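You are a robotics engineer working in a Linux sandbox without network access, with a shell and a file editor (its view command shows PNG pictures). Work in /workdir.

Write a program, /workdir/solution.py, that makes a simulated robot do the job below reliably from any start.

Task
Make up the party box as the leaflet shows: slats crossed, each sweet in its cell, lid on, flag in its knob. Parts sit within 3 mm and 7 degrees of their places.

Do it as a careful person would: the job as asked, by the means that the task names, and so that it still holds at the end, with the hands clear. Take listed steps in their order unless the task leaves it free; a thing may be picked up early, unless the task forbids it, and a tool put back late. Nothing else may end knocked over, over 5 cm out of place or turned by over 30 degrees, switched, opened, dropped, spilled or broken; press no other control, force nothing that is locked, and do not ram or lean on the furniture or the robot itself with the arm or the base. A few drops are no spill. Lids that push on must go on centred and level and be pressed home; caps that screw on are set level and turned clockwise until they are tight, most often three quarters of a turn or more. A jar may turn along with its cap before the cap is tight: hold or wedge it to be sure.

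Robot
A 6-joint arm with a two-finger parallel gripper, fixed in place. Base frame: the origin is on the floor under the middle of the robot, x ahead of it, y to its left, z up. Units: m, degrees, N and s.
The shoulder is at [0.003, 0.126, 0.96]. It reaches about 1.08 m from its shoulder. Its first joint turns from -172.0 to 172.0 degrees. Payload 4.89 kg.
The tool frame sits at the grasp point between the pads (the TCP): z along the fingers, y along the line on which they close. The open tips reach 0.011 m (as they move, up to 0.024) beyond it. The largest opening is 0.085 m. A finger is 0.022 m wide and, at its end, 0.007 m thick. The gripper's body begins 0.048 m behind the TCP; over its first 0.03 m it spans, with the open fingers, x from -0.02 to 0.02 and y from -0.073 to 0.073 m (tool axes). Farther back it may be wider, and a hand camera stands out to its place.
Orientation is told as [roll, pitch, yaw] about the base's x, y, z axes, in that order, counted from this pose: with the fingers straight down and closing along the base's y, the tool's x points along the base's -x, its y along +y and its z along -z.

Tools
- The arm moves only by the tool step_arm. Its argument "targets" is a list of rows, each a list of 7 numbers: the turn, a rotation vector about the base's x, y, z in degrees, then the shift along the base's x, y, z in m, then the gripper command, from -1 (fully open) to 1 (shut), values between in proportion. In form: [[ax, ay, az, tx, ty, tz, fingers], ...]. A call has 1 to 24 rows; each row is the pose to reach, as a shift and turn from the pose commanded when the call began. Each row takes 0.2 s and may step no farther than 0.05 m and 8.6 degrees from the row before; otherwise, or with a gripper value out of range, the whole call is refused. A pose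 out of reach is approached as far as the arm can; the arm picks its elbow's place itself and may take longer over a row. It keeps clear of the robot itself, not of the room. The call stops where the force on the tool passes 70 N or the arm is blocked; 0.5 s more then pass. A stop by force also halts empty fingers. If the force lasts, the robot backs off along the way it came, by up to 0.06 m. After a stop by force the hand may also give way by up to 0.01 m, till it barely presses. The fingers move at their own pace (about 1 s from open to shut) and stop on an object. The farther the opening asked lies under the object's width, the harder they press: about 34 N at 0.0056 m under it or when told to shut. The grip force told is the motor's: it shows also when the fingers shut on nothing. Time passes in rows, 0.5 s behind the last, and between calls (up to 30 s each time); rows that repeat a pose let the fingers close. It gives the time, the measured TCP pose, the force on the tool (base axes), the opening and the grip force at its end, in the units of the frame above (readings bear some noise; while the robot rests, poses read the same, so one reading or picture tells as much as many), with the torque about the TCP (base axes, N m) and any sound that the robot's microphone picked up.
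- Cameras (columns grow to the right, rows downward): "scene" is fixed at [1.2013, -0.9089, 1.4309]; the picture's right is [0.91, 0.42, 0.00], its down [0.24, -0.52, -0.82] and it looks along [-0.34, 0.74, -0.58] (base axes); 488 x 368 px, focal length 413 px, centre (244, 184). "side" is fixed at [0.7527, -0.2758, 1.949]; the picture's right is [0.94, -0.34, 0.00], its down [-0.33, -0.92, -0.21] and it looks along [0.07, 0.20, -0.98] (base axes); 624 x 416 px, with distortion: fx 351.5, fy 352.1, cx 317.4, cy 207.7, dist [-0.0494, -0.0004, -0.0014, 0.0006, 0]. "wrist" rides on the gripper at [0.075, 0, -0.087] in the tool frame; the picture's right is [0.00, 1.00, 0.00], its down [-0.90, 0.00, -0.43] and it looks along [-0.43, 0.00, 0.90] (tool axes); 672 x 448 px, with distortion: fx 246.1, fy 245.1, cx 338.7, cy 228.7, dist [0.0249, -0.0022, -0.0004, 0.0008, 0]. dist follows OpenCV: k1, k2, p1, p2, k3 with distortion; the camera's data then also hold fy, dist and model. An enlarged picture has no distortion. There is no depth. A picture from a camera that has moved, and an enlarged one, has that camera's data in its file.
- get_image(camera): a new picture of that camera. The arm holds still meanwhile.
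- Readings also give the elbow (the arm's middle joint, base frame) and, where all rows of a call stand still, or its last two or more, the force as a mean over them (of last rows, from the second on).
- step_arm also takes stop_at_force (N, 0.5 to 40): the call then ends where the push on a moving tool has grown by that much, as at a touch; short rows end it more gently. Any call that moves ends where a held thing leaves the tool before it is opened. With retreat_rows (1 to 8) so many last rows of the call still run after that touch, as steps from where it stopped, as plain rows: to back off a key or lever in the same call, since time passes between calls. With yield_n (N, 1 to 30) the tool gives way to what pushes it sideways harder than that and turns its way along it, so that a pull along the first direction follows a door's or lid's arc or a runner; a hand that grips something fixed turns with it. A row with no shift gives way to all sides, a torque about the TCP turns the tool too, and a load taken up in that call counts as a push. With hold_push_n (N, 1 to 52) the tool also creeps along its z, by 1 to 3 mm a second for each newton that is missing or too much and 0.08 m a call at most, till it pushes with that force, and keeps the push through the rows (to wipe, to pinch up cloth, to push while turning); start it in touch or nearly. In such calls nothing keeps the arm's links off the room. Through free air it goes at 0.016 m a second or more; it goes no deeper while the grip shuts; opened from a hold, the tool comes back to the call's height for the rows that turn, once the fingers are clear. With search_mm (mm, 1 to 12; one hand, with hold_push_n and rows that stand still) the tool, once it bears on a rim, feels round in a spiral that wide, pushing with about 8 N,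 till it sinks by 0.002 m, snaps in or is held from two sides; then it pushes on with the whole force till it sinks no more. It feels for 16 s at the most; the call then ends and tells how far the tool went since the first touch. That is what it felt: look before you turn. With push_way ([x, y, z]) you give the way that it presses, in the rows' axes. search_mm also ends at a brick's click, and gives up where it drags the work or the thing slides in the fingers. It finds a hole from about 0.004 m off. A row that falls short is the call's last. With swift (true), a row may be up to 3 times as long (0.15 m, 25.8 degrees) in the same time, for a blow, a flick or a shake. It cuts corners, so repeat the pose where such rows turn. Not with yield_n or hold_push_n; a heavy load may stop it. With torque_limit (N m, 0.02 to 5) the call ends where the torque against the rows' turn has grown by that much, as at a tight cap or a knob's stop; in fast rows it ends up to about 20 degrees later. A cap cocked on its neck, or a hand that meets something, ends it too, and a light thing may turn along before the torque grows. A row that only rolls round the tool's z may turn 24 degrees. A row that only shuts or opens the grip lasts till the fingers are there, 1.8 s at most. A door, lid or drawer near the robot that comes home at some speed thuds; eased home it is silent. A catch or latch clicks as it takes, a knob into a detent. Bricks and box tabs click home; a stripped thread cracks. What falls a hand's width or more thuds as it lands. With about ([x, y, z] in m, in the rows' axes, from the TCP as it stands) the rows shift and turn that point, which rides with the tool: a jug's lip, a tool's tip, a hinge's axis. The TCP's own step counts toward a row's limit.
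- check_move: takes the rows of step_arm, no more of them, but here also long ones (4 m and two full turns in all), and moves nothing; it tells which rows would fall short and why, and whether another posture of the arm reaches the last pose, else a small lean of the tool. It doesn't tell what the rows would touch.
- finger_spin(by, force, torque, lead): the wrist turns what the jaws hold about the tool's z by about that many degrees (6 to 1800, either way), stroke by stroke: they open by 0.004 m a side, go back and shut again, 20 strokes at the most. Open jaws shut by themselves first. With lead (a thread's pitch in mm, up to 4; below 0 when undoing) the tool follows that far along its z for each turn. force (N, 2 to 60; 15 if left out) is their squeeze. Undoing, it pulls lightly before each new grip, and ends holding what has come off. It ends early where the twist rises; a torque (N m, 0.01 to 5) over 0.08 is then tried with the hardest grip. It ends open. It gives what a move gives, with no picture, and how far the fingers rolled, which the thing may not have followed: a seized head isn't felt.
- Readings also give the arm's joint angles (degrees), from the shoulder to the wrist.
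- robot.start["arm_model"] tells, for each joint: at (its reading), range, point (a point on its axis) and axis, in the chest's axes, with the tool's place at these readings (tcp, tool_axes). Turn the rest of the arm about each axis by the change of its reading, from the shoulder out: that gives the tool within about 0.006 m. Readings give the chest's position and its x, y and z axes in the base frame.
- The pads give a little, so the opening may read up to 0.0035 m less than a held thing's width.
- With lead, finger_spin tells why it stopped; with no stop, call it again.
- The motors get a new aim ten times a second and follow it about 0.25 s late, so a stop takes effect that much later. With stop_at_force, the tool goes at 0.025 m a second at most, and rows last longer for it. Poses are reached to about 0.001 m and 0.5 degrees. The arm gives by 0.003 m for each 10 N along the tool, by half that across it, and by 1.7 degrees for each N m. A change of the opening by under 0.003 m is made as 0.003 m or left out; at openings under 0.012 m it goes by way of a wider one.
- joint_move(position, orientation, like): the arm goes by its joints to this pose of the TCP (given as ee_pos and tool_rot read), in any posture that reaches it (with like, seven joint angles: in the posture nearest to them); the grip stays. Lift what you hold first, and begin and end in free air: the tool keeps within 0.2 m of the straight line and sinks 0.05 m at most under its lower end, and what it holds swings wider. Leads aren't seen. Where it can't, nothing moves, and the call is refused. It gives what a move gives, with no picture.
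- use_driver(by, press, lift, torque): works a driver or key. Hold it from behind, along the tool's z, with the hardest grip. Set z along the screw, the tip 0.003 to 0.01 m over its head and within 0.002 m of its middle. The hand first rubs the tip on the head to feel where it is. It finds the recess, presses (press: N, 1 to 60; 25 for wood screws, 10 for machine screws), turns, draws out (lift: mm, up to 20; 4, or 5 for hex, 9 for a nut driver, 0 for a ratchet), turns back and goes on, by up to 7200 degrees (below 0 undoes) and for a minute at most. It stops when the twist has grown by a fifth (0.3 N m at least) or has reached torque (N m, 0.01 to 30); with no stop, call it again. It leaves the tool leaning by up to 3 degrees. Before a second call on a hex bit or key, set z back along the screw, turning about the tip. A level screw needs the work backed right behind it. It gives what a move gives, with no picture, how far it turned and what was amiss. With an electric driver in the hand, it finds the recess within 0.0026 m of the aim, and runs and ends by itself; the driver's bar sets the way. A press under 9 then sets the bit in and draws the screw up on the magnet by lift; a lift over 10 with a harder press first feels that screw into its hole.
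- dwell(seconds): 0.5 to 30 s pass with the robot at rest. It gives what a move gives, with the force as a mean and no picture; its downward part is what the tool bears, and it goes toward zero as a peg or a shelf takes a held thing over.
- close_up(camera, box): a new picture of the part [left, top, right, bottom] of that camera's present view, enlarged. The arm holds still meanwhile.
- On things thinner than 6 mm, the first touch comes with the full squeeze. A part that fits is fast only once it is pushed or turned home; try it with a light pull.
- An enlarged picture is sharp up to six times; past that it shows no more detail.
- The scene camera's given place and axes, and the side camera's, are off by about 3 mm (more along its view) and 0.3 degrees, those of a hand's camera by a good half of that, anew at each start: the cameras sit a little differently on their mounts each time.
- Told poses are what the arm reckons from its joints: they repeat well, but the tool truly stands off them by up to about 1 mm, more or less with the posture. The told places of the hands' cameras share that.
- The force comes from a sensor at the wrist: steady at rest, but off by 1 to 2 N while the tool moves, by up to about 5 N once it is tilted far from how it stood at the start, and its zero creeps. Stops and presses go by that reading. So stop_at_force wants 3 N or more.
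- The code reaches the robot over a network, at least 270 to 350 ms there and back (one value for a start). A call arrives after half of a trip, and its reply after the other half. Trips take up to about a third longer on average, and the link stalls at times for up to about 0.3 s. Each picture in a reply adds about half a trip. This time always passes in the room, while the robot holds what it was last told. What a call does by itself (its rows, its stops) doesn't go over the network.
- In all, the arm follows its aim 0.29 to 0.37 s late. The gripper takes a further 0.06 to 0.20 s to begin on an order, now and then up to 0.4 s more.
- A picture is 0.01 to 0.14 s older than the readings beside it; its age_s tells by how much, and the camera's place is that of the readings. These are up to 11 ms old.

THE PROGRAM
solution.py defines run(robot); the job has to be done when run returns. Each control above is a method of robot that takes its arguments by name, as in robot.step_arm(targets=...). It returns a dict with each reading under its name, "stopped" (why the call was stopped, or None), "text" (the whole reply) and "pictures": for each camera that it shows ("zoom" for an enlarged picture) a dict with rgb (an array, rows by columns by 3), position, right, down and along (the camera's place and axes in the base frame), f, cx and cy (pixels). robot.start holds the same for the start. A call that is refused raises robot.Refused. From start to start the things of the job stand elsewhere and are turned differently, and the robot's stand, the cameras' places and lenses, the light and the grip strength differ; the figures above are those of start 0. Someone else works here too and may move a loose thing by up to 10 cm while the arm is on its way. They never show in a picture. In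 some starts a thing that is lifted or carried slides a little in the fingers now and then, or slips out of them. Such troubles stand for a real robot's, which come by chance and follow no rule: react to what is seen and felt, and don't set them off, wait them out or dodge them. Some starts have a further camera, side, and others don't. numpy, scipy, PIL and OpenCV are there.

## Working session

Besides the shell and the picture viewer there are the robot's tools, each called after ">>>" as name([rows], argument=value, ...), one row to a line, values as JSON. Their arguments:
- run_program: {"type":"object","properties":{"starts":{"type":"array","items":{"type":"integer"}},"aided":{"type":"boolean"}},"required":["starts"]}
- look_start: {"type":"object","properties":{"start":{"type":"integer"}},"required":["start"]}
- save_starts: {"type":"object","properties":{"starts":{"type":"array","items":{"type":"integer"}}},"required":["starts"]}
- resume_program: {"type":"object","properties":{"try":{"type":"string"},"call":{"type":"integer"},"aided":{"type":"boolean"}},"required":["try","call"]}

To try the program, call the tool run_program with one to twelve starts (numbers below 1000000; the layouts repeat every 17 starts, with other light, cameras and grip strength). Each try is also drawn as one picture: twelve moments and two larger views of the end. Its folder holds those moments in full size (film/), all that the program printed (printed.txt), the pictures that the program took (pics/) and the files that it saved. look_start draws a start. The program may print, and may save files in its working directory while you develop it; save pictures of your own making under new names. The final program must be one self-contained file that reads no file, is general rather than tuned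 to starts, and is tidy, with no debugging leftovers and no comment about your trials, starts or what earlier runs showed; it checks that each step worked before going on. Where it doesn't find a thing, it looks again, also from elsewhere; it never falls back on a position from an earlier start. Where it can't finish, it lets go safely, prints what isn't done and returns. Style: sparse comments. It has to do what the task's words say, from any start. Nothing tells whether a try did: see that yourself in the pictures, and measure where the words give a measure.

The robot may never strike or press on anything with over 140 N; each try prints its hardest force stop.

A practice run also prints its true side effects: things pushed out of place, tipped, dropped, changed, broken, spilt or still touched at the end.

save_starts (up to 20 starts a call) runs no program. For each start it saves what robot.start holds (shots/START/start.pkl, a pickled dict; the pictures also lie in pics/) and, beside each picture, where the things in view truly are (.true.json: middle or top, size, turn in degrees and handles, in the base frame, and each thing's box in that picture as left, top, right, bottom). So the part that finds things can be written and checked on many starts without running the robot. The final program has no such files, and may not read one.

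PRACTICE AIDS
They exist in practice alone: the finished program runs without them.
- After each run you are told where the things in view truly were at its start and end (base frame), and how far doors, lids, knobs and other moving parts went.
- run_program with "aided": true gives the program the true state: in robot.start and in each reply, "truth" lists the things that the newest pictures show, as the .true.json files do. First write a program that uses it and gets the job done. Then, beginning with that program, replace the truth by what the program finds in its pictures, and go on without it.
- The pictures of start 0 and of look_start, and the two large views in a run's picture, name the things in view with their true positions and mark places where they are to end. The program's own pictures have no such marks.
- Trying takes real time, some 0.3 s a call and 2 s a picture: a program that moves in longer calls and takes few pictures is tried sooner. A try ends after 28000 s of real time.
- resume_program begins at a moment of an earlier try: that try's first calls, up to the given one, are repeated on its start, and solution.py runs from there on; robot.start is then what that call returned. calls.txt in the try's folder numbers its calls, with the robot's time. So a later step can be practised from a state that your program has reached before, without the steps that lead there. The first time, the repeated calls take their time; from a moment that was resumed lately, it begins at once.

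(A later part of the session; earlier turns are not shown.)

```bash
cd /workdir && cat src/d_fit.py src/e_world.py
```

```text
# ---------------------------------------------------------------- finding and measuring things

def solve(residuals, count, scale, x=None):
    """Robust least squares over parameters that each have a unit prior about zero."""
    x = np.zeros(count) if x is None else x
    for _ in range(4):
        r = residuals(x)
        J = np.stack([(residuals(x + 1e-3 * e) - r) / 1e-3 for e in np.eye(count)], 1)
        weighted = J.T / (1 + (r / scale) ** 2)
        x = x - np.linalg.solve(weighted @ J + np.eye(count), weighted @ r + x)
    return x


def edges(view, thing, others, reach):
    """Matches the thing's visible outline to the picture."""
    eye, found = apply(inv(thing.T), view.eye), []
    for part in thing.parts:
        if not part.colours:
            continue
        local, outward = part.outline(eye, 3 / view.f[0])
        points = apply(thing.T, local)
        beside = points + outward @ thing.T[:3, :3].T * norm(local - eye, axis=1)[:, None] * 1.5 / view.f[0]
        pixels = view.project(points)
        normals = unit(view.project(beside) - pixels)
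        seen = view.open[view.cell(pixels + 2 * normals)] & view.open[view.cell(pixels - 2 * normals)] > 0
        seen[seen] = ~view.screened(beside[seen], [thing, *others], part)
        if seen.any():
            hits, strength = view.seek(pixels[seen], normals[seen], reach, view.map(part.colours + part.contents))
            found.append(np.c_[local[seen], hits, normals[seen], strength > 1])
    return np.vstack(found) if found else np.zeros((0, 8))


def misfit(view, T, found):
    return ((view.project(apply(T, found[:, :3])) - found[:, 3:5]) * found[:, 5:7]).sum(1)


def fit(thing, views, others=(), slack=(.01, .01, .01, 15, 15, 15), axes=None, reaches=(6, 4, 2, 2)):
    """Refines the thing's pose from edges; slack is the doubt in m and degrees along and about the axes."""
    others = [o for o in others if o is not thing]
    frame = at(np.eye(4) if axes is None else axes, apply(thing.T, thing.middle))
    rest, slack = inv(frame) @ thing.T, np.append(slack[:3], np.radians(slack[3:]))

    def moved(x):
        return frame @ pose(spin(x[3:] * slack[3:]), x[:3] * slack[:3]) @ rest

    x = np.zeros(6)
    for reach in reaches:
        found = [edges(view, thing, others, reach) for view in views]
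        hits = [f[f[:, 7] > 0] for f in found]
        x = solve(lambda x: np.concatenate([misfit(v, moved(x), h) for v, h in zip(views, hits)]), 6, reach / 4, x)
        thing.T = moved(x)
    good = sum((abs(misfit(v, thing.T, h)) < 1.5).sum() for v, h in zip(views, hits))
    thing.match = np.sqrt(good / (sum(map(len, found)) + 5) * likeness(thing.kind, thing.T[None], views, [thing, *others])[0])
    return thing


@lru_cache(maxsize=None)
def skin(kind):
    """Surface points and normals of a shape, grouped by colour."""
    groups = {}
    for part in SHAPES[kind]:
        if part.colours:
            points, normals = part.scatter(int(60 + 1e5 * part.hull.area))
            bare = np.all([other.distance(points + 5e-4 * normals) > 0 for other in SHAPES[kind]], axis=0)
            bare &= (normals[:, 2] < .99) | (not part.contents)
            groups.setdefault(part.colours, []).append(np.c_[points, normals][bare])
    return [(colours, RNG.permutation(np.vstack(rows))) for colours, rows in groups.items()]


def likeness(kind, poses, views, screens=None, count=150):
    """How well the pictures show the shape's colours at each of these poses, from 0 to 1."""
    logs, weights = [], []
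    for colours, rows in skin(kind):
        points, normals = spread(poses, rows[:count, :3]), rows[:count, 3:] @ poses[:, :3, :3].transpose(0, 2, 1)
        total = np.full(len(poses), .05 * points.shape[1])
        shown = .1 * total
        for view in views:
            cell = view.cell(view.project(points))
            weight = np.maximum((normals * unit(view.eye - points)).sum(2), 0) * view.open[cell]
            if screens:
                weight[0] *= ~view.screened(points[0] + 5e-4 * normals[0], screens)
            shown += (weight * view.map(colours)[cell]).sum(1)
            total += weight.sum(1)
        logs.append(np.log(shown / total + .03))
        weights.append(total / points.shape[1])
    return np.exp(np.average(logs, axis=0, weights=weights))


def jolt(poses, kind, size, floor):
    """Randomly disturbed copies of the poses, kept above the floor."""
    shape = Thing(kind, np.eye(4))
    count = len(poses)
    arms = np.array([np.delete(shape.high - shape.low, k).max() / 2 for k in range(3)])
    doubt = size * RNG.normal(size=(count, 6)) * (RNG.random((count, 6)) < RNG.uniform(.2, .8, (count, 1)))
    if kind in LEVEL_KINDS:
        doubt *= (3, 3, 0, 0, 0, 1)
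    out = poses.copy()
    out[:, :3, :3] = poses[:, :3, :3] @ Rotation.from_rotvec(doubt[:, 3:] / arms * 1.5).as_matrix()
    out[:, :3, 3] += np.einsum('nij,nj->ni', poses[:, :3, :3], doubt[:, :3]) + (poses - out)[:, :3, :3] @ shape.middle
    lowest = (out[:, 2, :3] @ shape.corners.T).min(1) + out[:, 2, 3]
    out[:, 2, 3] += np.maximum(floor(out[:, :3, 3]) - .002 - lowest, 0)
    return out


def climb(kind, T, views, floor, sizes=(.012, .008, .005, .003, .002, .001)):
    for size in sizes:
        poses = np.concatenate([T[None], jolt(np.repeat(T[None], 150, 0), kind, size, floor)])
        T = poses[np.argmax(likeness(kind, poses, views, count=400 if kind in LEVEL_KINDS else 80))]
    return T


def calibrated(view, tool):
    """The camera's true mount, from the edges of the open fingers' pads (bright side to dark side)."""
    rows = []
    for s in (-1, 1):
        for a, b, normal in (((.011, .0493, -.0228), (.011, .0493, -.0068), Y), ((.011, .04425, -.0228), (.011, .04425, .0032), -Y),
                             ((-.005, .04269, .0112), (.005, .04269, .0112), -Z), ((-.011, .04269, -.0148), (-.011, .04269, .0032), X)):
            rows += [np.r_[p, np.subtract(b, a), normal] * np.tile((1, s, 1), 3) for p in np.linspace(a, b, 14)]
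    points, along, across = np.split(np.array(rows), 3, axis=1)
    view.T = tool @ MOUNT

    def error(x):
        return MOUNT @ pose(spin(.002 * x[3:]), .002 * x[:3]) @ inv(MOUNT)

    x = np.zeros(6)
    for reach in (15, 9, 5, 3):
        pixels, ahead, beside = (view.project(apply(tool @ error(x), points + 1e-4 * d)) for d in (0, along, across))
        normals = unit(ahead - pixels)[:, ::-1] * (1, -1)
        normals *= np.sign(((beside - pixels) * normals).sum(1))[:, None]
        hits, strength = view.seek(pixels, normals, reach, view.image.mean(2) / 40)
        found = np.c_[points, hits, normals][strength > 1]
        x = solve(lambda x: misfit(view, tool @ error(x), found), 6, reach / 4, x)
    return inv(error(x)) @ MOUNT, np.sum(abs(misfit(view, tool @ error(x), found)) < 1.5) / len(points)


# ---------------------------------------------------------------- what lies where

CELLS = {'chocolate': [(1, 1), (1, -1), (-1, 1), (-1, -1)], 'coconut': [(1, 0), (-1, 0)],
         'strawberry': [(0, 0)], 'fudge': [(0, 1), (0, -1)]}
FLOOR = .0055
SEATS = [('slat', shift(x, 0, FLOOR + .012) @ turn(Z, 90)) for x in (.028, -.028)] \
    + [('slat', shift(0, y, FLOOR + .012) @ turn(X, 180)) for y in (.028, -.028)] \
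    + [(kind, shift(.056 * i, .056 * j, FLOOR + .017)) for kind in CELLS for i, j in CELLS[kind]] \
    + [('lid', shift(0, 0, FLOOR)), ('flag', shift(0, 0, .0545) @ turn(Z, 90))]
COUNTS = {'leaflet': 1, 'box': 1, 'lid': 1, 'flag': 1, 'slat': 4, **{kind: len(CELLS[kind]) for kind in CELLS}}
RESTS = {'slat': (0, 0, 0, 90, 90, 60, 120), 'flag': (0, 90), **{kind: (0, 0, 70, 108) for kind in CELLS}}
SYMMETRY = {'slat': 180, 'flag': 180, 'lid': 90}
TABLE_GUESS = .74
PLAUSIBLE, SURE = .38, .55


def search(kind, views, floor, seeds):
    """Likely poses: pins the shape to pixels of its colours in the ways it can rest, then climbs from the best."""
    poses, count = [], 8000 // len(views)
    for view, (colours, rows) in product(views, skin(kind)):
        pixels = np.argwhere(view.map(colours) * view.open > .5)[:, ::-1]
        if not len(pixels):
            continue
        rays = view.rays(pixels[RNG.integers(len(pixels), size=count)])
        T = np.tile(np.eye(4), (count, 1, 1))
        turns = np.c_[RNG.choice(RESTS.get(kind, [0]), count), RNG.uniform(0, 360, count)]
        T[:, :3, :3] = Rotation.from_euler('xz', turns, degrees=True).as_matrix()
        pins = np.einsum('nij,nj->ni', T[:, :3, :3], rows[RNG.integers(len(rows), size=count), :3])
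        height = -(T[:, 2, :3] @ Thing(kind, T[0]).corners.T).min(1)
        if kind not in LEVEL_KINDS:
            height += RNG.uniform(0, .045, count) * (RNG.random(count) < .3)
        for _ in range(3):
            z = floor(T[:, :3, 3]) + height + pins[:, 2]
            T[:, :3, 3] = view.eye + rays * ((z - view.eye[2]) / np.minimum(rays[:, 2], -.05))[:, None] - pins
        poses.append(T)
    if not poses:
        return []
    poses = np.concatenate(poses)
    poses = poses[np.argsort(-likeness(kind, poses, views, count=24))[:2000]]
    poses = poses[np.argsort(-likeness(kind, poses, views))]
    found = []
    while len(poses) and len(found) < seeds:
        found.append(climb(kind, poses[0], views, floor))
        apart = norm(poses[:, :3, 3] - poses[0, :3, 3], axis=1) > .015
        poses = poses[apart & (Thing(kind, found[-1]).distance(poses[:, :3, 3]) > .008)]
    return found


def overlap(thing, other, gap):
    points = np.vstack([rows[:60, :3] for _, rows in skin(thing.kind)])
    return np.mean(other.distance(apply(thing.T, points)) < gap)


def notch(slat, views):
    """Turns the slat's frame so that z points out of its notches, adding to the evidence so far."""
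    points = apply(slat.T, np.array([(x, 0, z) for z in both(.0075) for x in both(.028)]))
    evidence = min(slat.notches, .7)
    for view in views:
        cell = view.cell(view.project(points))
        sight = abs(unit(points[:2] - view.eye) @ slat.T[:3, :3])
        weight = np.clip(3 * sight[:, 1] - sight[:, 0] - .5, 0, 1) * view.open[cell][:2] * view.open[cell][2:]
        yellow = view.map(('yellow',))[cell]
        evidence += weight @ (yellow[:2] - yellow[2:])
    if evidence < 0:
        slat.T = slat.T @ turn(X, 180)
    slat.notches = abs(evidence)


def patches(views, colour, height, size):
    """Level patches of this colour at least size cm wide, each as its points, the largest first."""
    grid = np.stack(np.meshgrid(np.arange(.2, 1.5, .01), np.arange(-1.2, 1.2, .01), [height]), -1)[:, :, 0]
    cells = [view.cell(view.project(grid)) for view in views]
    seen = sum(view.open[cell] for view, cell in zip(views, cells))
    shown = sum(view.open[cell] * view.map((colour,))[cell] for view, cell in zip(views, cells))
    count, labels = cv2.connectedComponents(cv2.morphologyEx((shown > .55 * seen).astype(np.uint8), cv2.MORPH_OPEN, np.ones((size, size))))
    return sorted((grid[labels == k] for k in range(1, count)), key=len, reverse=True)


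def find_board(views):
    found = patches(views, 'teal', TABLE_GUESS + .012, 2)
    if not found or len(found[0]) < 300:
        return None
    points = np.vstack([p for p in found if len(p) > 20 and norm(p.mean(0) - found[0].mean(0)) < .6])
    corners = cv2.boxPoints(cv2.minAreaRect(points[:, :2].astype(np.float32)))
    middle, across = corners.mean(0), min(corners[1] - corners[0], corners[2] - corners[1], key=norm)
    T = at(turn(Z, heading(across * np.sign(across @ middle))), (*middle, points[0, 2]))
    return fit(Thing('board', T), views, slack=(.02, .02, .01, 0, 0, 3), reaches=(20, 10, 4, 2))


class World:
    def __init__(self, board):
        self.board, self.things, self.fixed = board, [], []

    @property
    def table(self):
        return self.board.p[2] - .012

    def all(self, kind):
        return [t for t in self.things + self.fixed if t.kind == kind]

    def one(self, kind):
        return next(iter(self.all(kind)), None)

    def around(self, *without):
        return [t for t in self.things + self.fixed if t not in without]

    def floor(self, points):
        z = np.where((abs(apply(inv(self.board.T), points)[..., :2]) < (.167, .442)).all(-1), self.board.p[2], self.table)
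        for box in self.all('box'):
            z = np.where((abs(apply(inv(box.T), points)[..., :2]) < .084).all(-1), box.p[2] + FLOOR, z)
        return z

    def on_table(self, points):
        return (abs(apply(inv(self.board.T), points)[..., :2] - (.025, 0)) < (.41, .61)).all(-1)

    def rise(self, thing):
        """How far the thing's lowest point is above what it would lie on."""
        return apply(thing.T, thing.corners)[:, 2].min() - self.floor(thing.p)

    def boxed(self):
        """The things that are in or on the box."""
        box = self.one('box')
        return [t for t in self.things if t is not box and (abs(apply(inv(box.T) @ t.T, t.beads)[:, :2]) < .086).all(1).any()]

    def seat(self, number):
        kind, T = SEATS[number]
        T = self.one('box').T @ T
        return at(T, (*self.one('lid').p[:2], T[2, 3])) if kind == 'flag' and self.one('lid') else T

    def occupant(self, number, tolerance):
        kind = SEATS[number][0]
        for thing in self.all(kind):
            error = inv(self.seat(number)) @ thing.T
            twist = wrap(heading(error[:3, 0]), SYMMETRY.get(kind, 1))
            if norm(error[:3, 3]) < tolerance and angle(error[:3, 2], Z) < 5.5 and abs(twist) < 5.5:
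                return thing

    def settle(self, thing):
        """Lays the thing flat on the floor if it nearly lies so."""
        up = thing.T[:3, :3] @ unit(np.round(thing.T[2, :3]))
        flat = Thing(thing.kind, at(pose(spin(np.cross(up, Z))) @ thing.T, thing.p))
        flat.T = shift(0, 0, -self.rise(flat)) @ flat.T
        near = norm(apply(flat.T, flat.corners) - apply(thing.T, thing.corners), axis=1).max() < .0028
        if near:
            thing.T = flat.T
        return near

    def measure(self, thing, views):
        """Refines the thing's pose, taking it to rest flat where it nearly does."""
        others, kind = self.around(thing), thing.kind
        if kind in CELLS:
            self.measure_sweet(thing, views, others)
        elif kind in LEVEL_KINDS:
            thing.T = at(level(thing.T), (*thing.p[:2], self.board.p[2] if kind == 'box' else self.table))
            fit(thing, views, others, (.01, .01, .0005, 0, 0, 5), reaches=(12, 6, 4, 2, 2))
        else:
            fit(thing, views, others)
            if kind != 'flag' and self.settle(thing):
                fit(thing, views, others, (.003, .003, .0003, 0, 0, 2), reaches=(3, 2))
        if kind == 'slat':
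            notch(thing, views)
        return thing

    def measure_sweet(self, thing, views, others):
        fit(thing, views, others, reaches=(6, 4))
        height = self.floor(thing.p) + .017
        resting = abs(thing.p[2] - height) < .009
        if resting:
            ray = thing.p - np.mean([view.eye for view in views], axis=0)
            thing.T = shift(*ray * (height - thing.p[2]) / ray[2]) @ thing.T
        lying = np.array([at(turn(Z, yaw) @ turn(Y, tilt), thing.p) for tilt in (45, 70, 108) for yaw in range(0, 360, 20)])
        lying = lying[np.argsort(-likeness(thing.kind, lying, views))[:2]]
        slack = (.005, .005, .0007 if resting else .005)
        options = [fit(Thing(thing.kind, T), views, others, (*slack, tilt, tilt, tilt), reaches=(4, 2, 2))
                   for T, tilt in ((shift(*thing.p), 0), (thing.T, 10), (lying[0], 10), (lying[1], 10))]
        best = max(options, key=lambda t: t.match * (1.05 if t.tilt < .01 else 1 if t.tilt > 55 else .85))
        thing.T, thing.match = best.T, best.match

    def track_box(self, views):
        """Measures the box again; what is in it goes along."""
        box, riders = self.one('box'), self.boxed()
        before = box.T
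        if self.measure(box, views).match < PLAUSIBLE:
            box.T = before
            raise Setback('the box is not where it was')
        for thing in riders:
            thing.T = box.T @ inv(before) @ thing.T

    def locate(self, kind, views, guesses, count):
        """Up to count things of this kind, the most convincing first."""
        known = [t for t in self.things if t.kind != 'box' or kind == 'lid']
        options, found = [self.measure(Thing(kind, T), views) for T in guesses], []
        for skipped in (None, known, known, []):
            sure = [t for t in found if t.match > SURE]
            if len(sure) == count:
                break
            if skipped is not None:
                rest = [view.without(skipped + sure) for view in views]
                options += [self.measure(Thing(kind, T), views) for T in search(kind, rest, self.floor, count - len(sure) + 2)]
            found = []
            for thing in sorted(options, key=lambda t: -t.match):
                if thing.match > PLAUSIBLE and self.rise(thing) > -.012 and self.on_table(thing.p) and len(found) < count \
                        and all(overlap(thing, t, .006) < .4 for t in found):
                    found.append(thing)
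        return found

    def screen(self, view):
        """Keeps the view from mistaking the cloth or the room for parts."""
        for cloth in self.all('cloth'):
            view.blank(cloth)
        table = Thing('table', self.board.T, [block((-.38, .39), both(.59), (-.013, -.012), 'grey')])
        view.open &= view.cover([table, *self.things])
        return view

    def survey(self, views):
        first = not self.things
        if first:
            self.board = find_board(views) or self.board
            self.fixed = [Thing('cloth', np.eye(4), [Part([(x, y, self.table + z) for x, y, _ in patch for z in (0, .11)], 'yellow')])
                          for patch in patches(views, 'yellow', self.table + .047, 5)
                          if self.on_table(patch).any() and np.mean(self.floor(patch)) < self.table + .006]
        for kind, count in COUNTS.items():
            before, self.things = self.all(kind), [t for t in self.things if t.kind != kind]
            guesses = [t.T for t in before] + [box.T @ T for box in self.all('box') for k, T in SEATS if k == kind]
            if kind == 'leaflet':
                guesses += [climb(kind, self.board.T @ shift(-.275, y, -.012), views, self.floor) for y in (-.3, -.2, -.1, 0, .1)]
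            found = self.locate(kind, views, guesses, count)
            self.things += found or (before if kind in LEVEL_KINDS else [])
            if kind == 'leaflet':
                views = [self.screen(view) for view in views]
            for box in found if kind == 'box' else []:
                box.T = box.T @ turn(Z, 90 * round(heading(box.T[:3, :3].T @ self.board.T[:3, 0]) / 90))
        if first:
            self.fixed += [Thing('rack', at(level(t.T), t.p)) for t in self.all('slat') if abs(t.tilt - 90) > 70]
            self.fixed += [Thing('stand', shift(*t.p[:2], self.board.p[2])) for t in self.all('flag') if t.tilt < 20]
```

```bash
cd /workdir && cat src/f_arm.py src/g_plan.py
```

```text
# ---------------------------------------------------------------- the arm

BASE = np.array([.06, 0, .96])
UPPER_ARM, FOREARM, WIDEST = .425, .392, .085


def split(T):
    """A tool pose as position, lean and yaw, the yaw counted the way the wrist can turn."""
    lean = unit(np.cross(-Z, T[:3, 2])) * angle(-Z, T[:3, 2])
    midway = heading(T[:3, 3] - BASE) - 11
    yaw = heading(-spin(-np.radians(lean)) @ T[:3, 0])
    return np.r_[T[:3, 3], lean[:2], midway + wrap(yaw - midway)]


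def join(x):
    return pose(spin(np.radians([*x[3:5], 0])), x[:3]) @ hand(x[5])


def glide(poses, step, swing):
    """Tool poses along the way through these, at most step metres and swing degrees apart."""
    marks, way = [split(T) for T in poses], []
    for a, b in zip(marks, marks[1:]):
        count = int(max(norm((b - a)[:3]) / step, norm((b - a)[3:]) / swing)) + 1
        way += [join(x) for x in np.linspace(a, b, count + 1)[1:]]
    return np.array(way)


def links(tools):
    """Whether the arm reaches each tool pose with ease, and centres and radii of spheres that cover it there."""
    z = tools[:, :3, 2]
    wrist = tools[:, :3, 3] - .242 * z - BASE
    swing = np.arctan2(wrist[:, 1], wrist[:, 0]) - np.arcsin(.134 / np.maximum(norm(wrist[:, :2], axis=1), .2))
    out = np.c_[np.cos(swing), np.sin(swing), 0 * swing]
    side = np.cross(Z, out)
    stub = unit(np.cross(z, side))
    fore = wrist - .1 * stub - .134 * side
    bend = np.arccos(np.clip(((fore ** 2).sum(1) - UPPER_ARM ** 2 - FOREARM ** 2) / (2 * UPPER_ARM * FOREARM), -1, 1))
    pitch = np.arctan2((fore * out).sum(1), fore[:, 2]) - np.arctan2(np.sin(bend), UPPER_ARM / FOREARM + np.cos(bend))
    elbow = UPPER_ARM * (out * np.sin(pitch)[:, None] + Z * np.cos(pitch)[:, None])
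    tubes = [(.138 * side, elbow + .138 * side, .05, 12), (elbow + .027 * side, elbow + .147 * side, .058, 4),
             (elbow + .007 * side, fore + .007 * side, .04, 18), (fore - .01 * side, fore + .13 * side, .04, 7),
             (wrist - .11 * stub, wrist + .01 * stub, .04, 6), (wrist - .02 * z, wrist + .1 * z, .042, 6)]
    centres = np.concatenate([np.linspace(a, b, count, axis=1) for a, b, _, count in tubes], 1)
    radii = np.concatenate([[radius] * count for _, _, radius, count in tubes])
    reached = (abs(np.degrees(bend) - 80) < 65) & ((stub * tools[:, :3, 0]).sum(1) < .96) & (abs((z * side).sum(1)) < .9)
    return reached, centres + BASE, radii


class Arm:
    def __init__(self, robot):
        self.robot, self.mount = robot, MOUNT
        self.load = self.grip = None
        self.read(robot.start)
        self.aim, self.opening = self.T, min(self.width, WIDEST)

    def read(self, reply):
        self.T = pose(Rotation.from_euler('xyz', reply['tool_rot'], degrees=True).as_matrix(), reply['ee_pos']) @ DOWN
        self.width = max(reply['grip_width'], 0)
        self.holding = self.width > .0012 and reply['grip_force'] > 2

    def send(self, poses, **options):
        fingers = float(np.clip(1 - 2 * self.opening / WIDEST, -1, 1))
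        rows = [[*Rotation.from_matrix(T[:3, :3] @ self.aim[:3, :3].T).as_rotvec(degrees=True).tolist(),
                 *(T - self.aim)[:3, 3].tolist(), fingers] for T in poses]
        reply = self.robot.step_arm(targets=rows, **options)
        self.read(reply)
        wanted, reached = split(poses[-1]), split(self.T)
        if reply['stopped'] or norm((reached - wanted)[:3]) > .0007 or norm((reached - wanted)[3:]) > .7:
            self.aim = self.T
        else:
            # Commanded poses add up exactly, while each reading carries its own rounding.
            self.aim = join(.7 * wanted + .3 * reached)
        if self.load and not self.holding:
            self.load = None
            raise Setback('it slipped out of the fingers')
        return not reply['stopped']

    def move(self, *goals, step=.045, touch=None):
        """Goes through the goals; false if stopped short, as by a push of `touch` newtons."""
        poses = glide([self.aim, *goals], step, 7.5)
        options = {'stop_at_force': touch} if touch else {}
        return all(self.send(poses[k:k + 24], **options) for k in range(0, len(poses), 24))

    def fingers(self, opening):
        self.opening = opening
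        self.send([self.aim])

    def view(self, box=None):
        reply = self.robot.close_up(camera='wrist', box=box) if box else self.robot.get_image(camera='wrist')
        fingers = Thing('gripper', self.T, gripper(round(self.width, 3)))
        return View(reply['pictures']['zoom' if box else 'wrist'], self.T @ self.mount, [fingers])


# ---------------------------------------------------------------- planning

TILTS = (0, 8, -8, 16, -16, 24, -24, 32, -32, -40, -48, -56, -64)
STANDOFF, CRUISE, CLEAR, ROOMY = .05, .066, .0002, .008
Grasp = namedtuple('Grasp', 'cost tool grip width opening')
Goal = namedtuple('Goal', 'cost T seat')
Plan = namedtuple('Plan', 'cost thing grasp goal')


def room(world, tools, width, skip=(), load=None):
    """For each tool pose, the narrowest gap between the robot, with its load (thing, grip), and the world."""
    reached, centres, radii = links(tools)
    lowest = (centres[..., 2] - radii).min(1)
    gap = np.where(reached & (lowest > world.board.p[2] + .01), .02, -1)
    things = world.around(*skip)
    middles = [apply(thing.T, thing.middle) for thing in things]
    for thing, middle in zip(things, middles):
        near = (gap > -1) & (lowest < middle[2] + thing.radius)
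        if near.any():
            gap[near] = np.minimum(gap[near], (thing.distance(centres[near], .1) - radii).min(1) - .012)
    for mover, grip in [(Thing('gripper', np.eye(4), gripper(round(width, 3))), np.eye(4))] + ([load] if load else []):
        live = np.flatnonzero(gap > -.01)
        poses, shape = tools[live] @ grip, Thing(mover.kind, np.eye(4), mover.parts)
        beads = spread(poses, shape.beads)
        gap[live[(beads[..., 2] - world.floor(beads)).min(1) < CLEAR]] = -1
        for thing, middle in zip(things, middles):
            near = shape.distance(spread(inv(poses), middle[None]), 0)[:, 0] < thing.radius + .02
            if near.any():
                apart = np.minimum(thing.distance(beads[near]).min(1),
                                   shape.distance(spread(inv(poses[near]) @ thing.T, thing.corners)).min(1))
                gap[live[near]] = np.minimum(gap[live[near]], apart - .005 * (thing.kind == 'leaflet'))
    return gap


def access(world, tools, width, skip=(), load=None):
    """Room at these tool poses and on the ways in and out of them."""
    gap = room(world, tools, width, skip, load)
    for way in (tools @ shift(0, 0, -STANDOFF), shift(0, 0, STANDOFF) @ tools, tools @ shift(0, 0, -.02), shift(0, 0, .02) @ tools):
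        live = gap > CLEAR
        if live.any():
            gap[live] = np.minimum(gap[live], room(world, way[live], width, skip))
    return gap


def squeeze(gap):
    """The cost of so little room."""
    return np.where(gap > CLEAR, np.interp(gap, (0, .002, ROOMY), (8, 2, 0)), np.inf)


def lowest(T, parts):
    return min(apply(T, part.points)[:, 2].min() for part in parts)


def route(world, start, end, width, load=None):
    """The corners of a clear way: up, across and down, higher and with detours if need be."""
    a, b = split(start), split(end)
    height = max(a[2], b[2], 0 if load or norm((b - a)[:2]) < .1 else world.table + .15)
    for attempt in range(400):
        doubt = max(attempt - 4, 0) / 400
        corners = np.array([a, (a + b) / 2, b])
        corners[:, 2] = height + (.015 * attempt if not doubt else RNG.uniform(-.1 * doubt, .04 + .3 * doubt, 3))
        if doubt:
            corners[:, :2] += RNG.normal(size=(3, 2)) * [[.01 + .1 * doubt], [.06], [.01 + .1 * doubt]]
            corners[1, 3:] = a[3:] + (b - a)[3:] * RNG.random(3)
            corners[::2, 2] = np.maximum(corners[::2, 2], (a[2], b[2]))
        corners = [join(x) for x in corners]
        tools = glide([start, *corners, end], .015, 5)
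        near = [norm(tools[:, :3, 3] - T[:3, 3], axis=1) + .1 * norm(tools[:, :3, 0] - T[:3, 0], axis=1) for T in (start, end)]
        margin = np.minimum(.3 * np.minimum(near[0] - .02, near[1]), .011)
        if links(tools)[0].all() and all((room(world, tools[part], width, load[:1] if load else (), load) > margin[part]).all()
                                         for part in (np.s_[::4], np.s_[:])):
            return corners
    raise Setback('no clear way for the arm')


def holds(world, thing):
    """Ways to hold the thing: cost, the tool at the point to be gripped, depth past it, width, the thing once gripped."""
    T, kind = thing.T, thing.kind
    if kind in CELLS:
        frame = at(turn(Z, heading(T[:3, 2])), apply(T, -.003 * Z))
        depths = [(.007, .037), (.003, .037)] + [(-.006, .031), (-.009, .029), (-.012, .027)] * (thing in world.boxed())
        for yaw, tilt, (depth, width) in product(range(0, 360, 5), range(-64, 37, 4), depths):
            askew = abs(np.sin(np.radians(yaw)) * np.sin(np.radians(thing.tilt)))
            yield abs(tilt) / 10 + 4 * askew + 400 * (.007 - depth), frame @ hand(yaw, tilt), depth, width, T
    elif kind == 'slat':
        for roll, yaw, tilt, along in product((0, 180), (0, 180), TILTS[:7], (0, .011, -.011)):
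            lean = (T @ turn(X, roll))[2, 1:3]
            for back in {0, np.clip(np.degrees(np.arctan2(*lean)), -25, 25).round()} if lean[1] > .5 else ():
                for depth in (0, -.003):
                    yield (abs(tilt) / 10 + 200 * abs(along) - 600 * depth + .02 * abs(back),
                           T @ turn(X, roll - back) @ shift(along) @ hand(yaw, tilt), depth, .003, T @ turn(X, -back))
        for roll, yaw, tilt, along, depth in product(both(90), (0, 180), TILTS[:5], np.arange(-3, 4) * .02, (.006, .001)):
            if (T @ turn(X, roll))[2, 2] > .5:
                yield (8 + abs(tilt) / 4 + 60 * abs(along) - 200 * depth, T @ turn(X, roll) @ shift(along) @ hand(yaw, tilt),
                       depth - .011 * abs(np.sin(np.radians(tilt))), .024, T)
    elif kind == 'flag':
        for yaw, tilt in product((0, 180), TILTS[:7]):
            yield abs(tilt) / 10, T @ shift(0, 0, .085) @ hand(yaw, tilt), .019, .004, T
        for yaw, tilt, (aside, depth) in product(both(90), range(-90, 91, 10), ((0, .012), (0, .0012), (.009, .001), (-.009, .001))):
            yield (5 + abs(tilt) / 30 + 3 * (depth < .01) + 100 * abs(aside),
                   T @ shift(0, 0, .083) @ hand(yaw, tilt) @ shift(aside), depth, .038, T)
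    elif kind == 'lid':
        for yaw, tilt, depth in product(range(0, 360, 15), TILTS[:9], (.017, .013)):
            yield abs(tilt) / 10 - 200 * depth, T @ shift(0, 0, .0675) @ hand(yaw, tilt), depth, .024, T
    else:
        for yaw in both(90):
            yield 0, T @ shift(*LEAFLET_TOP) @ turn(Y, -LEAFLET_LEAN) @ hand(yaw), .025, .003, T


def grasps(world, thing):
    """The grasps within reach, roughly the best first."""
    opening = .037 if thing.kind == 'leaflet' else .015
    options = [(cost + RNG.uniform(0, .3), frame @ shift(0, 0, depth - fingertip(width)), width, T)
               for cost, frame, depth, width, T in holds(world, thing)]
    reached = links(np.array([option[1] for option in options]))[0]
    options = sorted(compress(options, reached), key=lambda option: option[0])
    return [Grasp(cost, tool, inv(tool) @ T, width, width + opening) for cost, tool, width, T in options[::len(options) // 1300 + 1]]


def pick_room(world, thing, grasp):
    tool = grasp.tool[None]
    gap = access(world, tool, grasp.opening, [thing])[0]
    if gap > CLEAR:
        alone = copy(world)
        alone.things, alone.fixed = [thing], []
        if min(room(world, tool, grasp.width, [thing])[0], room(alone, tool, grasp.opening)[0] + .005 * (thing.kind == 'leaflet')) < CLEAR:
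            return -1
    return gap


def above_cells(world, tool, width, gap):
    """The tool raised, if need be, till its fingers are this gap above the box's rim."""
    return shift(0, 0, max(world.one('box').p[2] + .032 + gap - lowest(tool, gripper(round(width, 3))), 0)) @ tool


def seat_goals(world, thing, grasp, seats):
    goals = []
    for number in seats:
        seat = world.seat(number)
        if thing.kind in CELLS:
            if thing.tilt < 4 and abs(grasp.grip[1, 2]) < .07:
                for yaw in range(0, 360, 90):
                    tool = seat @ turn(Z, yaw - heading(grasp.grip[1, :3])) @ inv(grasp.grip)
                    goals.append(Goal(0, above_cells(world, tool, grasp.width, .003) @ grasp.grip, number))
        elif thing.kind != 'slat' or grasp.width < .01:
            goals += [Goal(0, seat @ turn(Z, yaw), number) for yaw in range(0, 360, SYMMETRY[thing.kind])]
    return goals


def free_spots(world, thing):
    """Places on the board with room around them and within easy reach, with their costs."""
    spots = apply(world.board.T, np.array(list(product(np.arange(-.13, .131, .02), np.arange(-.4, .401, .02), [0]))))
    free = np.min([t.distance(spots + .005 * Z, .1) + .03 * (t.kind == 'rack') for t in world.around(thing)], axis=0)
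    costs = 60 * np.maximum(.08 - free, 0) + 10 * abs(norm((spots - BASE)[:, :2], axis=1) - .75) + 2 * norm(spots - thing.p, axis=1)
    costs += RNG.uniform(0, .5, len(spots)) + 100 * (free < .035) + 100 * (norm(spots - thing.p, axis=1) < .03)
    return [(costs[k], spots[k]) for k in np.argsort(costs)[:40] if costs[k] < 100]


def parking_goals(thing, attitudes, spots):
    goals = []
    for (cost, R), yaw in product(attitudes, range(0, 360, 20)):
        T = at(turn(Z, yaw) @ R, (0, 0, 0))
        T = shift(0, 0, .001 - lowest(T, thing.parts)) @ T
        goals += [Goal(cost + price + 2 * abs(T[0, 2]), shift(*spot) @ T, None) for price, spot in spots]
    return goals


def upright_goals(world, thing, grasp, spots, notches_up):
    """Ways to set the thing down so that it can be taken straight to its seat next."""
    if thing.kind in CELLS:
        attitudes = [(tilt, hand(0, tilt) @ grasp.grip) for tilt in TILTS]
        attitudes = [(abs(tilt) / 20 + angle(R[:3, 2], Z) / 6, R) for tilt, R in attitudes if angle(R[:3, 2], Z) < 21]
        return parking_goals(thing, attitudes, spots)
    if thing.kind == 'slat' and grasp.width > .01:
        lean = shift(-.0024, 0, .0162) @ turn(Y, 40) @ turn(X, 0 if notches_up else 180)
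        return [Goal(cost, edge @ lean @ turn(Z, yaw), edge) for cost, edge in spots for yaw in both(90)]
    return []


def pushes(edge):
    """The open hand where it has pushed a slat that leans on this edge of the board nearly upright."""
    return np.array([edge @ shift(-.0178, 0, .0012 + fingertip(.06)) @ hand(yaw) for yaw in (0, 180)])


def leaning_sites(world, thing):
    """Frames on the table at the board's edges, x pointing into the board, where a slat can be stood up."""
    edges = [world.board.T @ turn(Z, yaw) @ shift(-depth, along, -.012)
             for yaw, depth, length in ((0, .165, .44), (90, .44, .165), (180, .165, .44), (270, .44, .165))
             for along in np.arange(.06 - length, length - .059, .03)]
    sites = []
    for edge in edges:
        takes = np.array([edge @ shift(-.001, 0, .0135 + fingertip(.003)) @ hand(yaw) for yaw in both(90)])
        cost = sum(squeeze(access(world, tools, width, [thing])).min() for tools, width in ((pushes(edge), .06), (takes, .018)))
        if cost < np.inf:
            sites.append((cost + 3 * norm(edge[:3, 3] - thing.p) + RNG.uniform(0, .5), edge))
    return sites


def best_plan(world, thing, goals_for, now):
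    """The cheapest of the first few pairs of grasp and goal for which there is room."""
    plans, failures = [], 0
    for grasp in grasps(world, thing):
        goals = sorted(goals_for(grasp), key=lambda goal: goal.cost)
        if not goals:
            continue
        tools = np.array([goal.T for goal in goals]) @ inv(grasp.grip)
        reached = np.flatnonzero(links(tools)[0])
        cost = grasp.cost + squeeze(pick_room(world, thing, grasp)) if len(reached) else np.inf
        for batch in np.array_split(reached[:400], len(reached[:400]) // 40 + 1) if cost < np.inf else []:
            load = None if isinstance(goals[0].seat, int) else (thing, grasp.grip)
            costs = squeeze(access(world, tools[batch], grasp.width + .003, [thing], load))
            yaw = split(grasp.tool)[5]
            costs += [goals[k].cost + (abs(split(tools[k])[5] - yaw) + abs(split(now)[5] - yaw)) / 200 for k in batch]
            if costs.min() < np.inf:
                plans.append(Plan(cost + costs.min(), thing, grasp, goals[batch[np.argmin(costs)]]))
                break
            failures += len(batch)
        if len(plans) >= (24 if len(goals) < 40 else 6) or failures > 8000:
            break
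    return min(plans, key=lambda plan: plan.cost, default=None)


def viewpoint(world, point, distance, now, views):
    """A tool pose from which the camera sees the point from close by, and not as these views do."""
    options = list(product(range(0, 360, 30), (0, 15, -15, 30, -30, -45), (0, .04, .09, .15)))
    tools = np.array([at(level(world.board.T) @ hand(yaw, tilt), point) @ shift(0, 0, -distance - more) for yaw, tilt, more in options])
    costs = np.array([abs(tilt) / 20 + 25 * more + abs(split(T)[5] - split(now)[5]) / 150 for (_, tilt, more), T in zip(options, tools)])
    sight = unit(spread(tools, MOUNT[None, :3, 3])[:, 0] - point)
    for view in views:
        costs += np.maximum(35 - angle(sight, unit(view.eye - point)), 0) / 5
    for k in np.argsort(costs + RNG.uniform(0, .2, len(costs))):
        if room(world, tools[k:k + 1], WIDEST)[0] > .01:
            return tools[k]
    raise Setback('it cannot be seen from close by')
```

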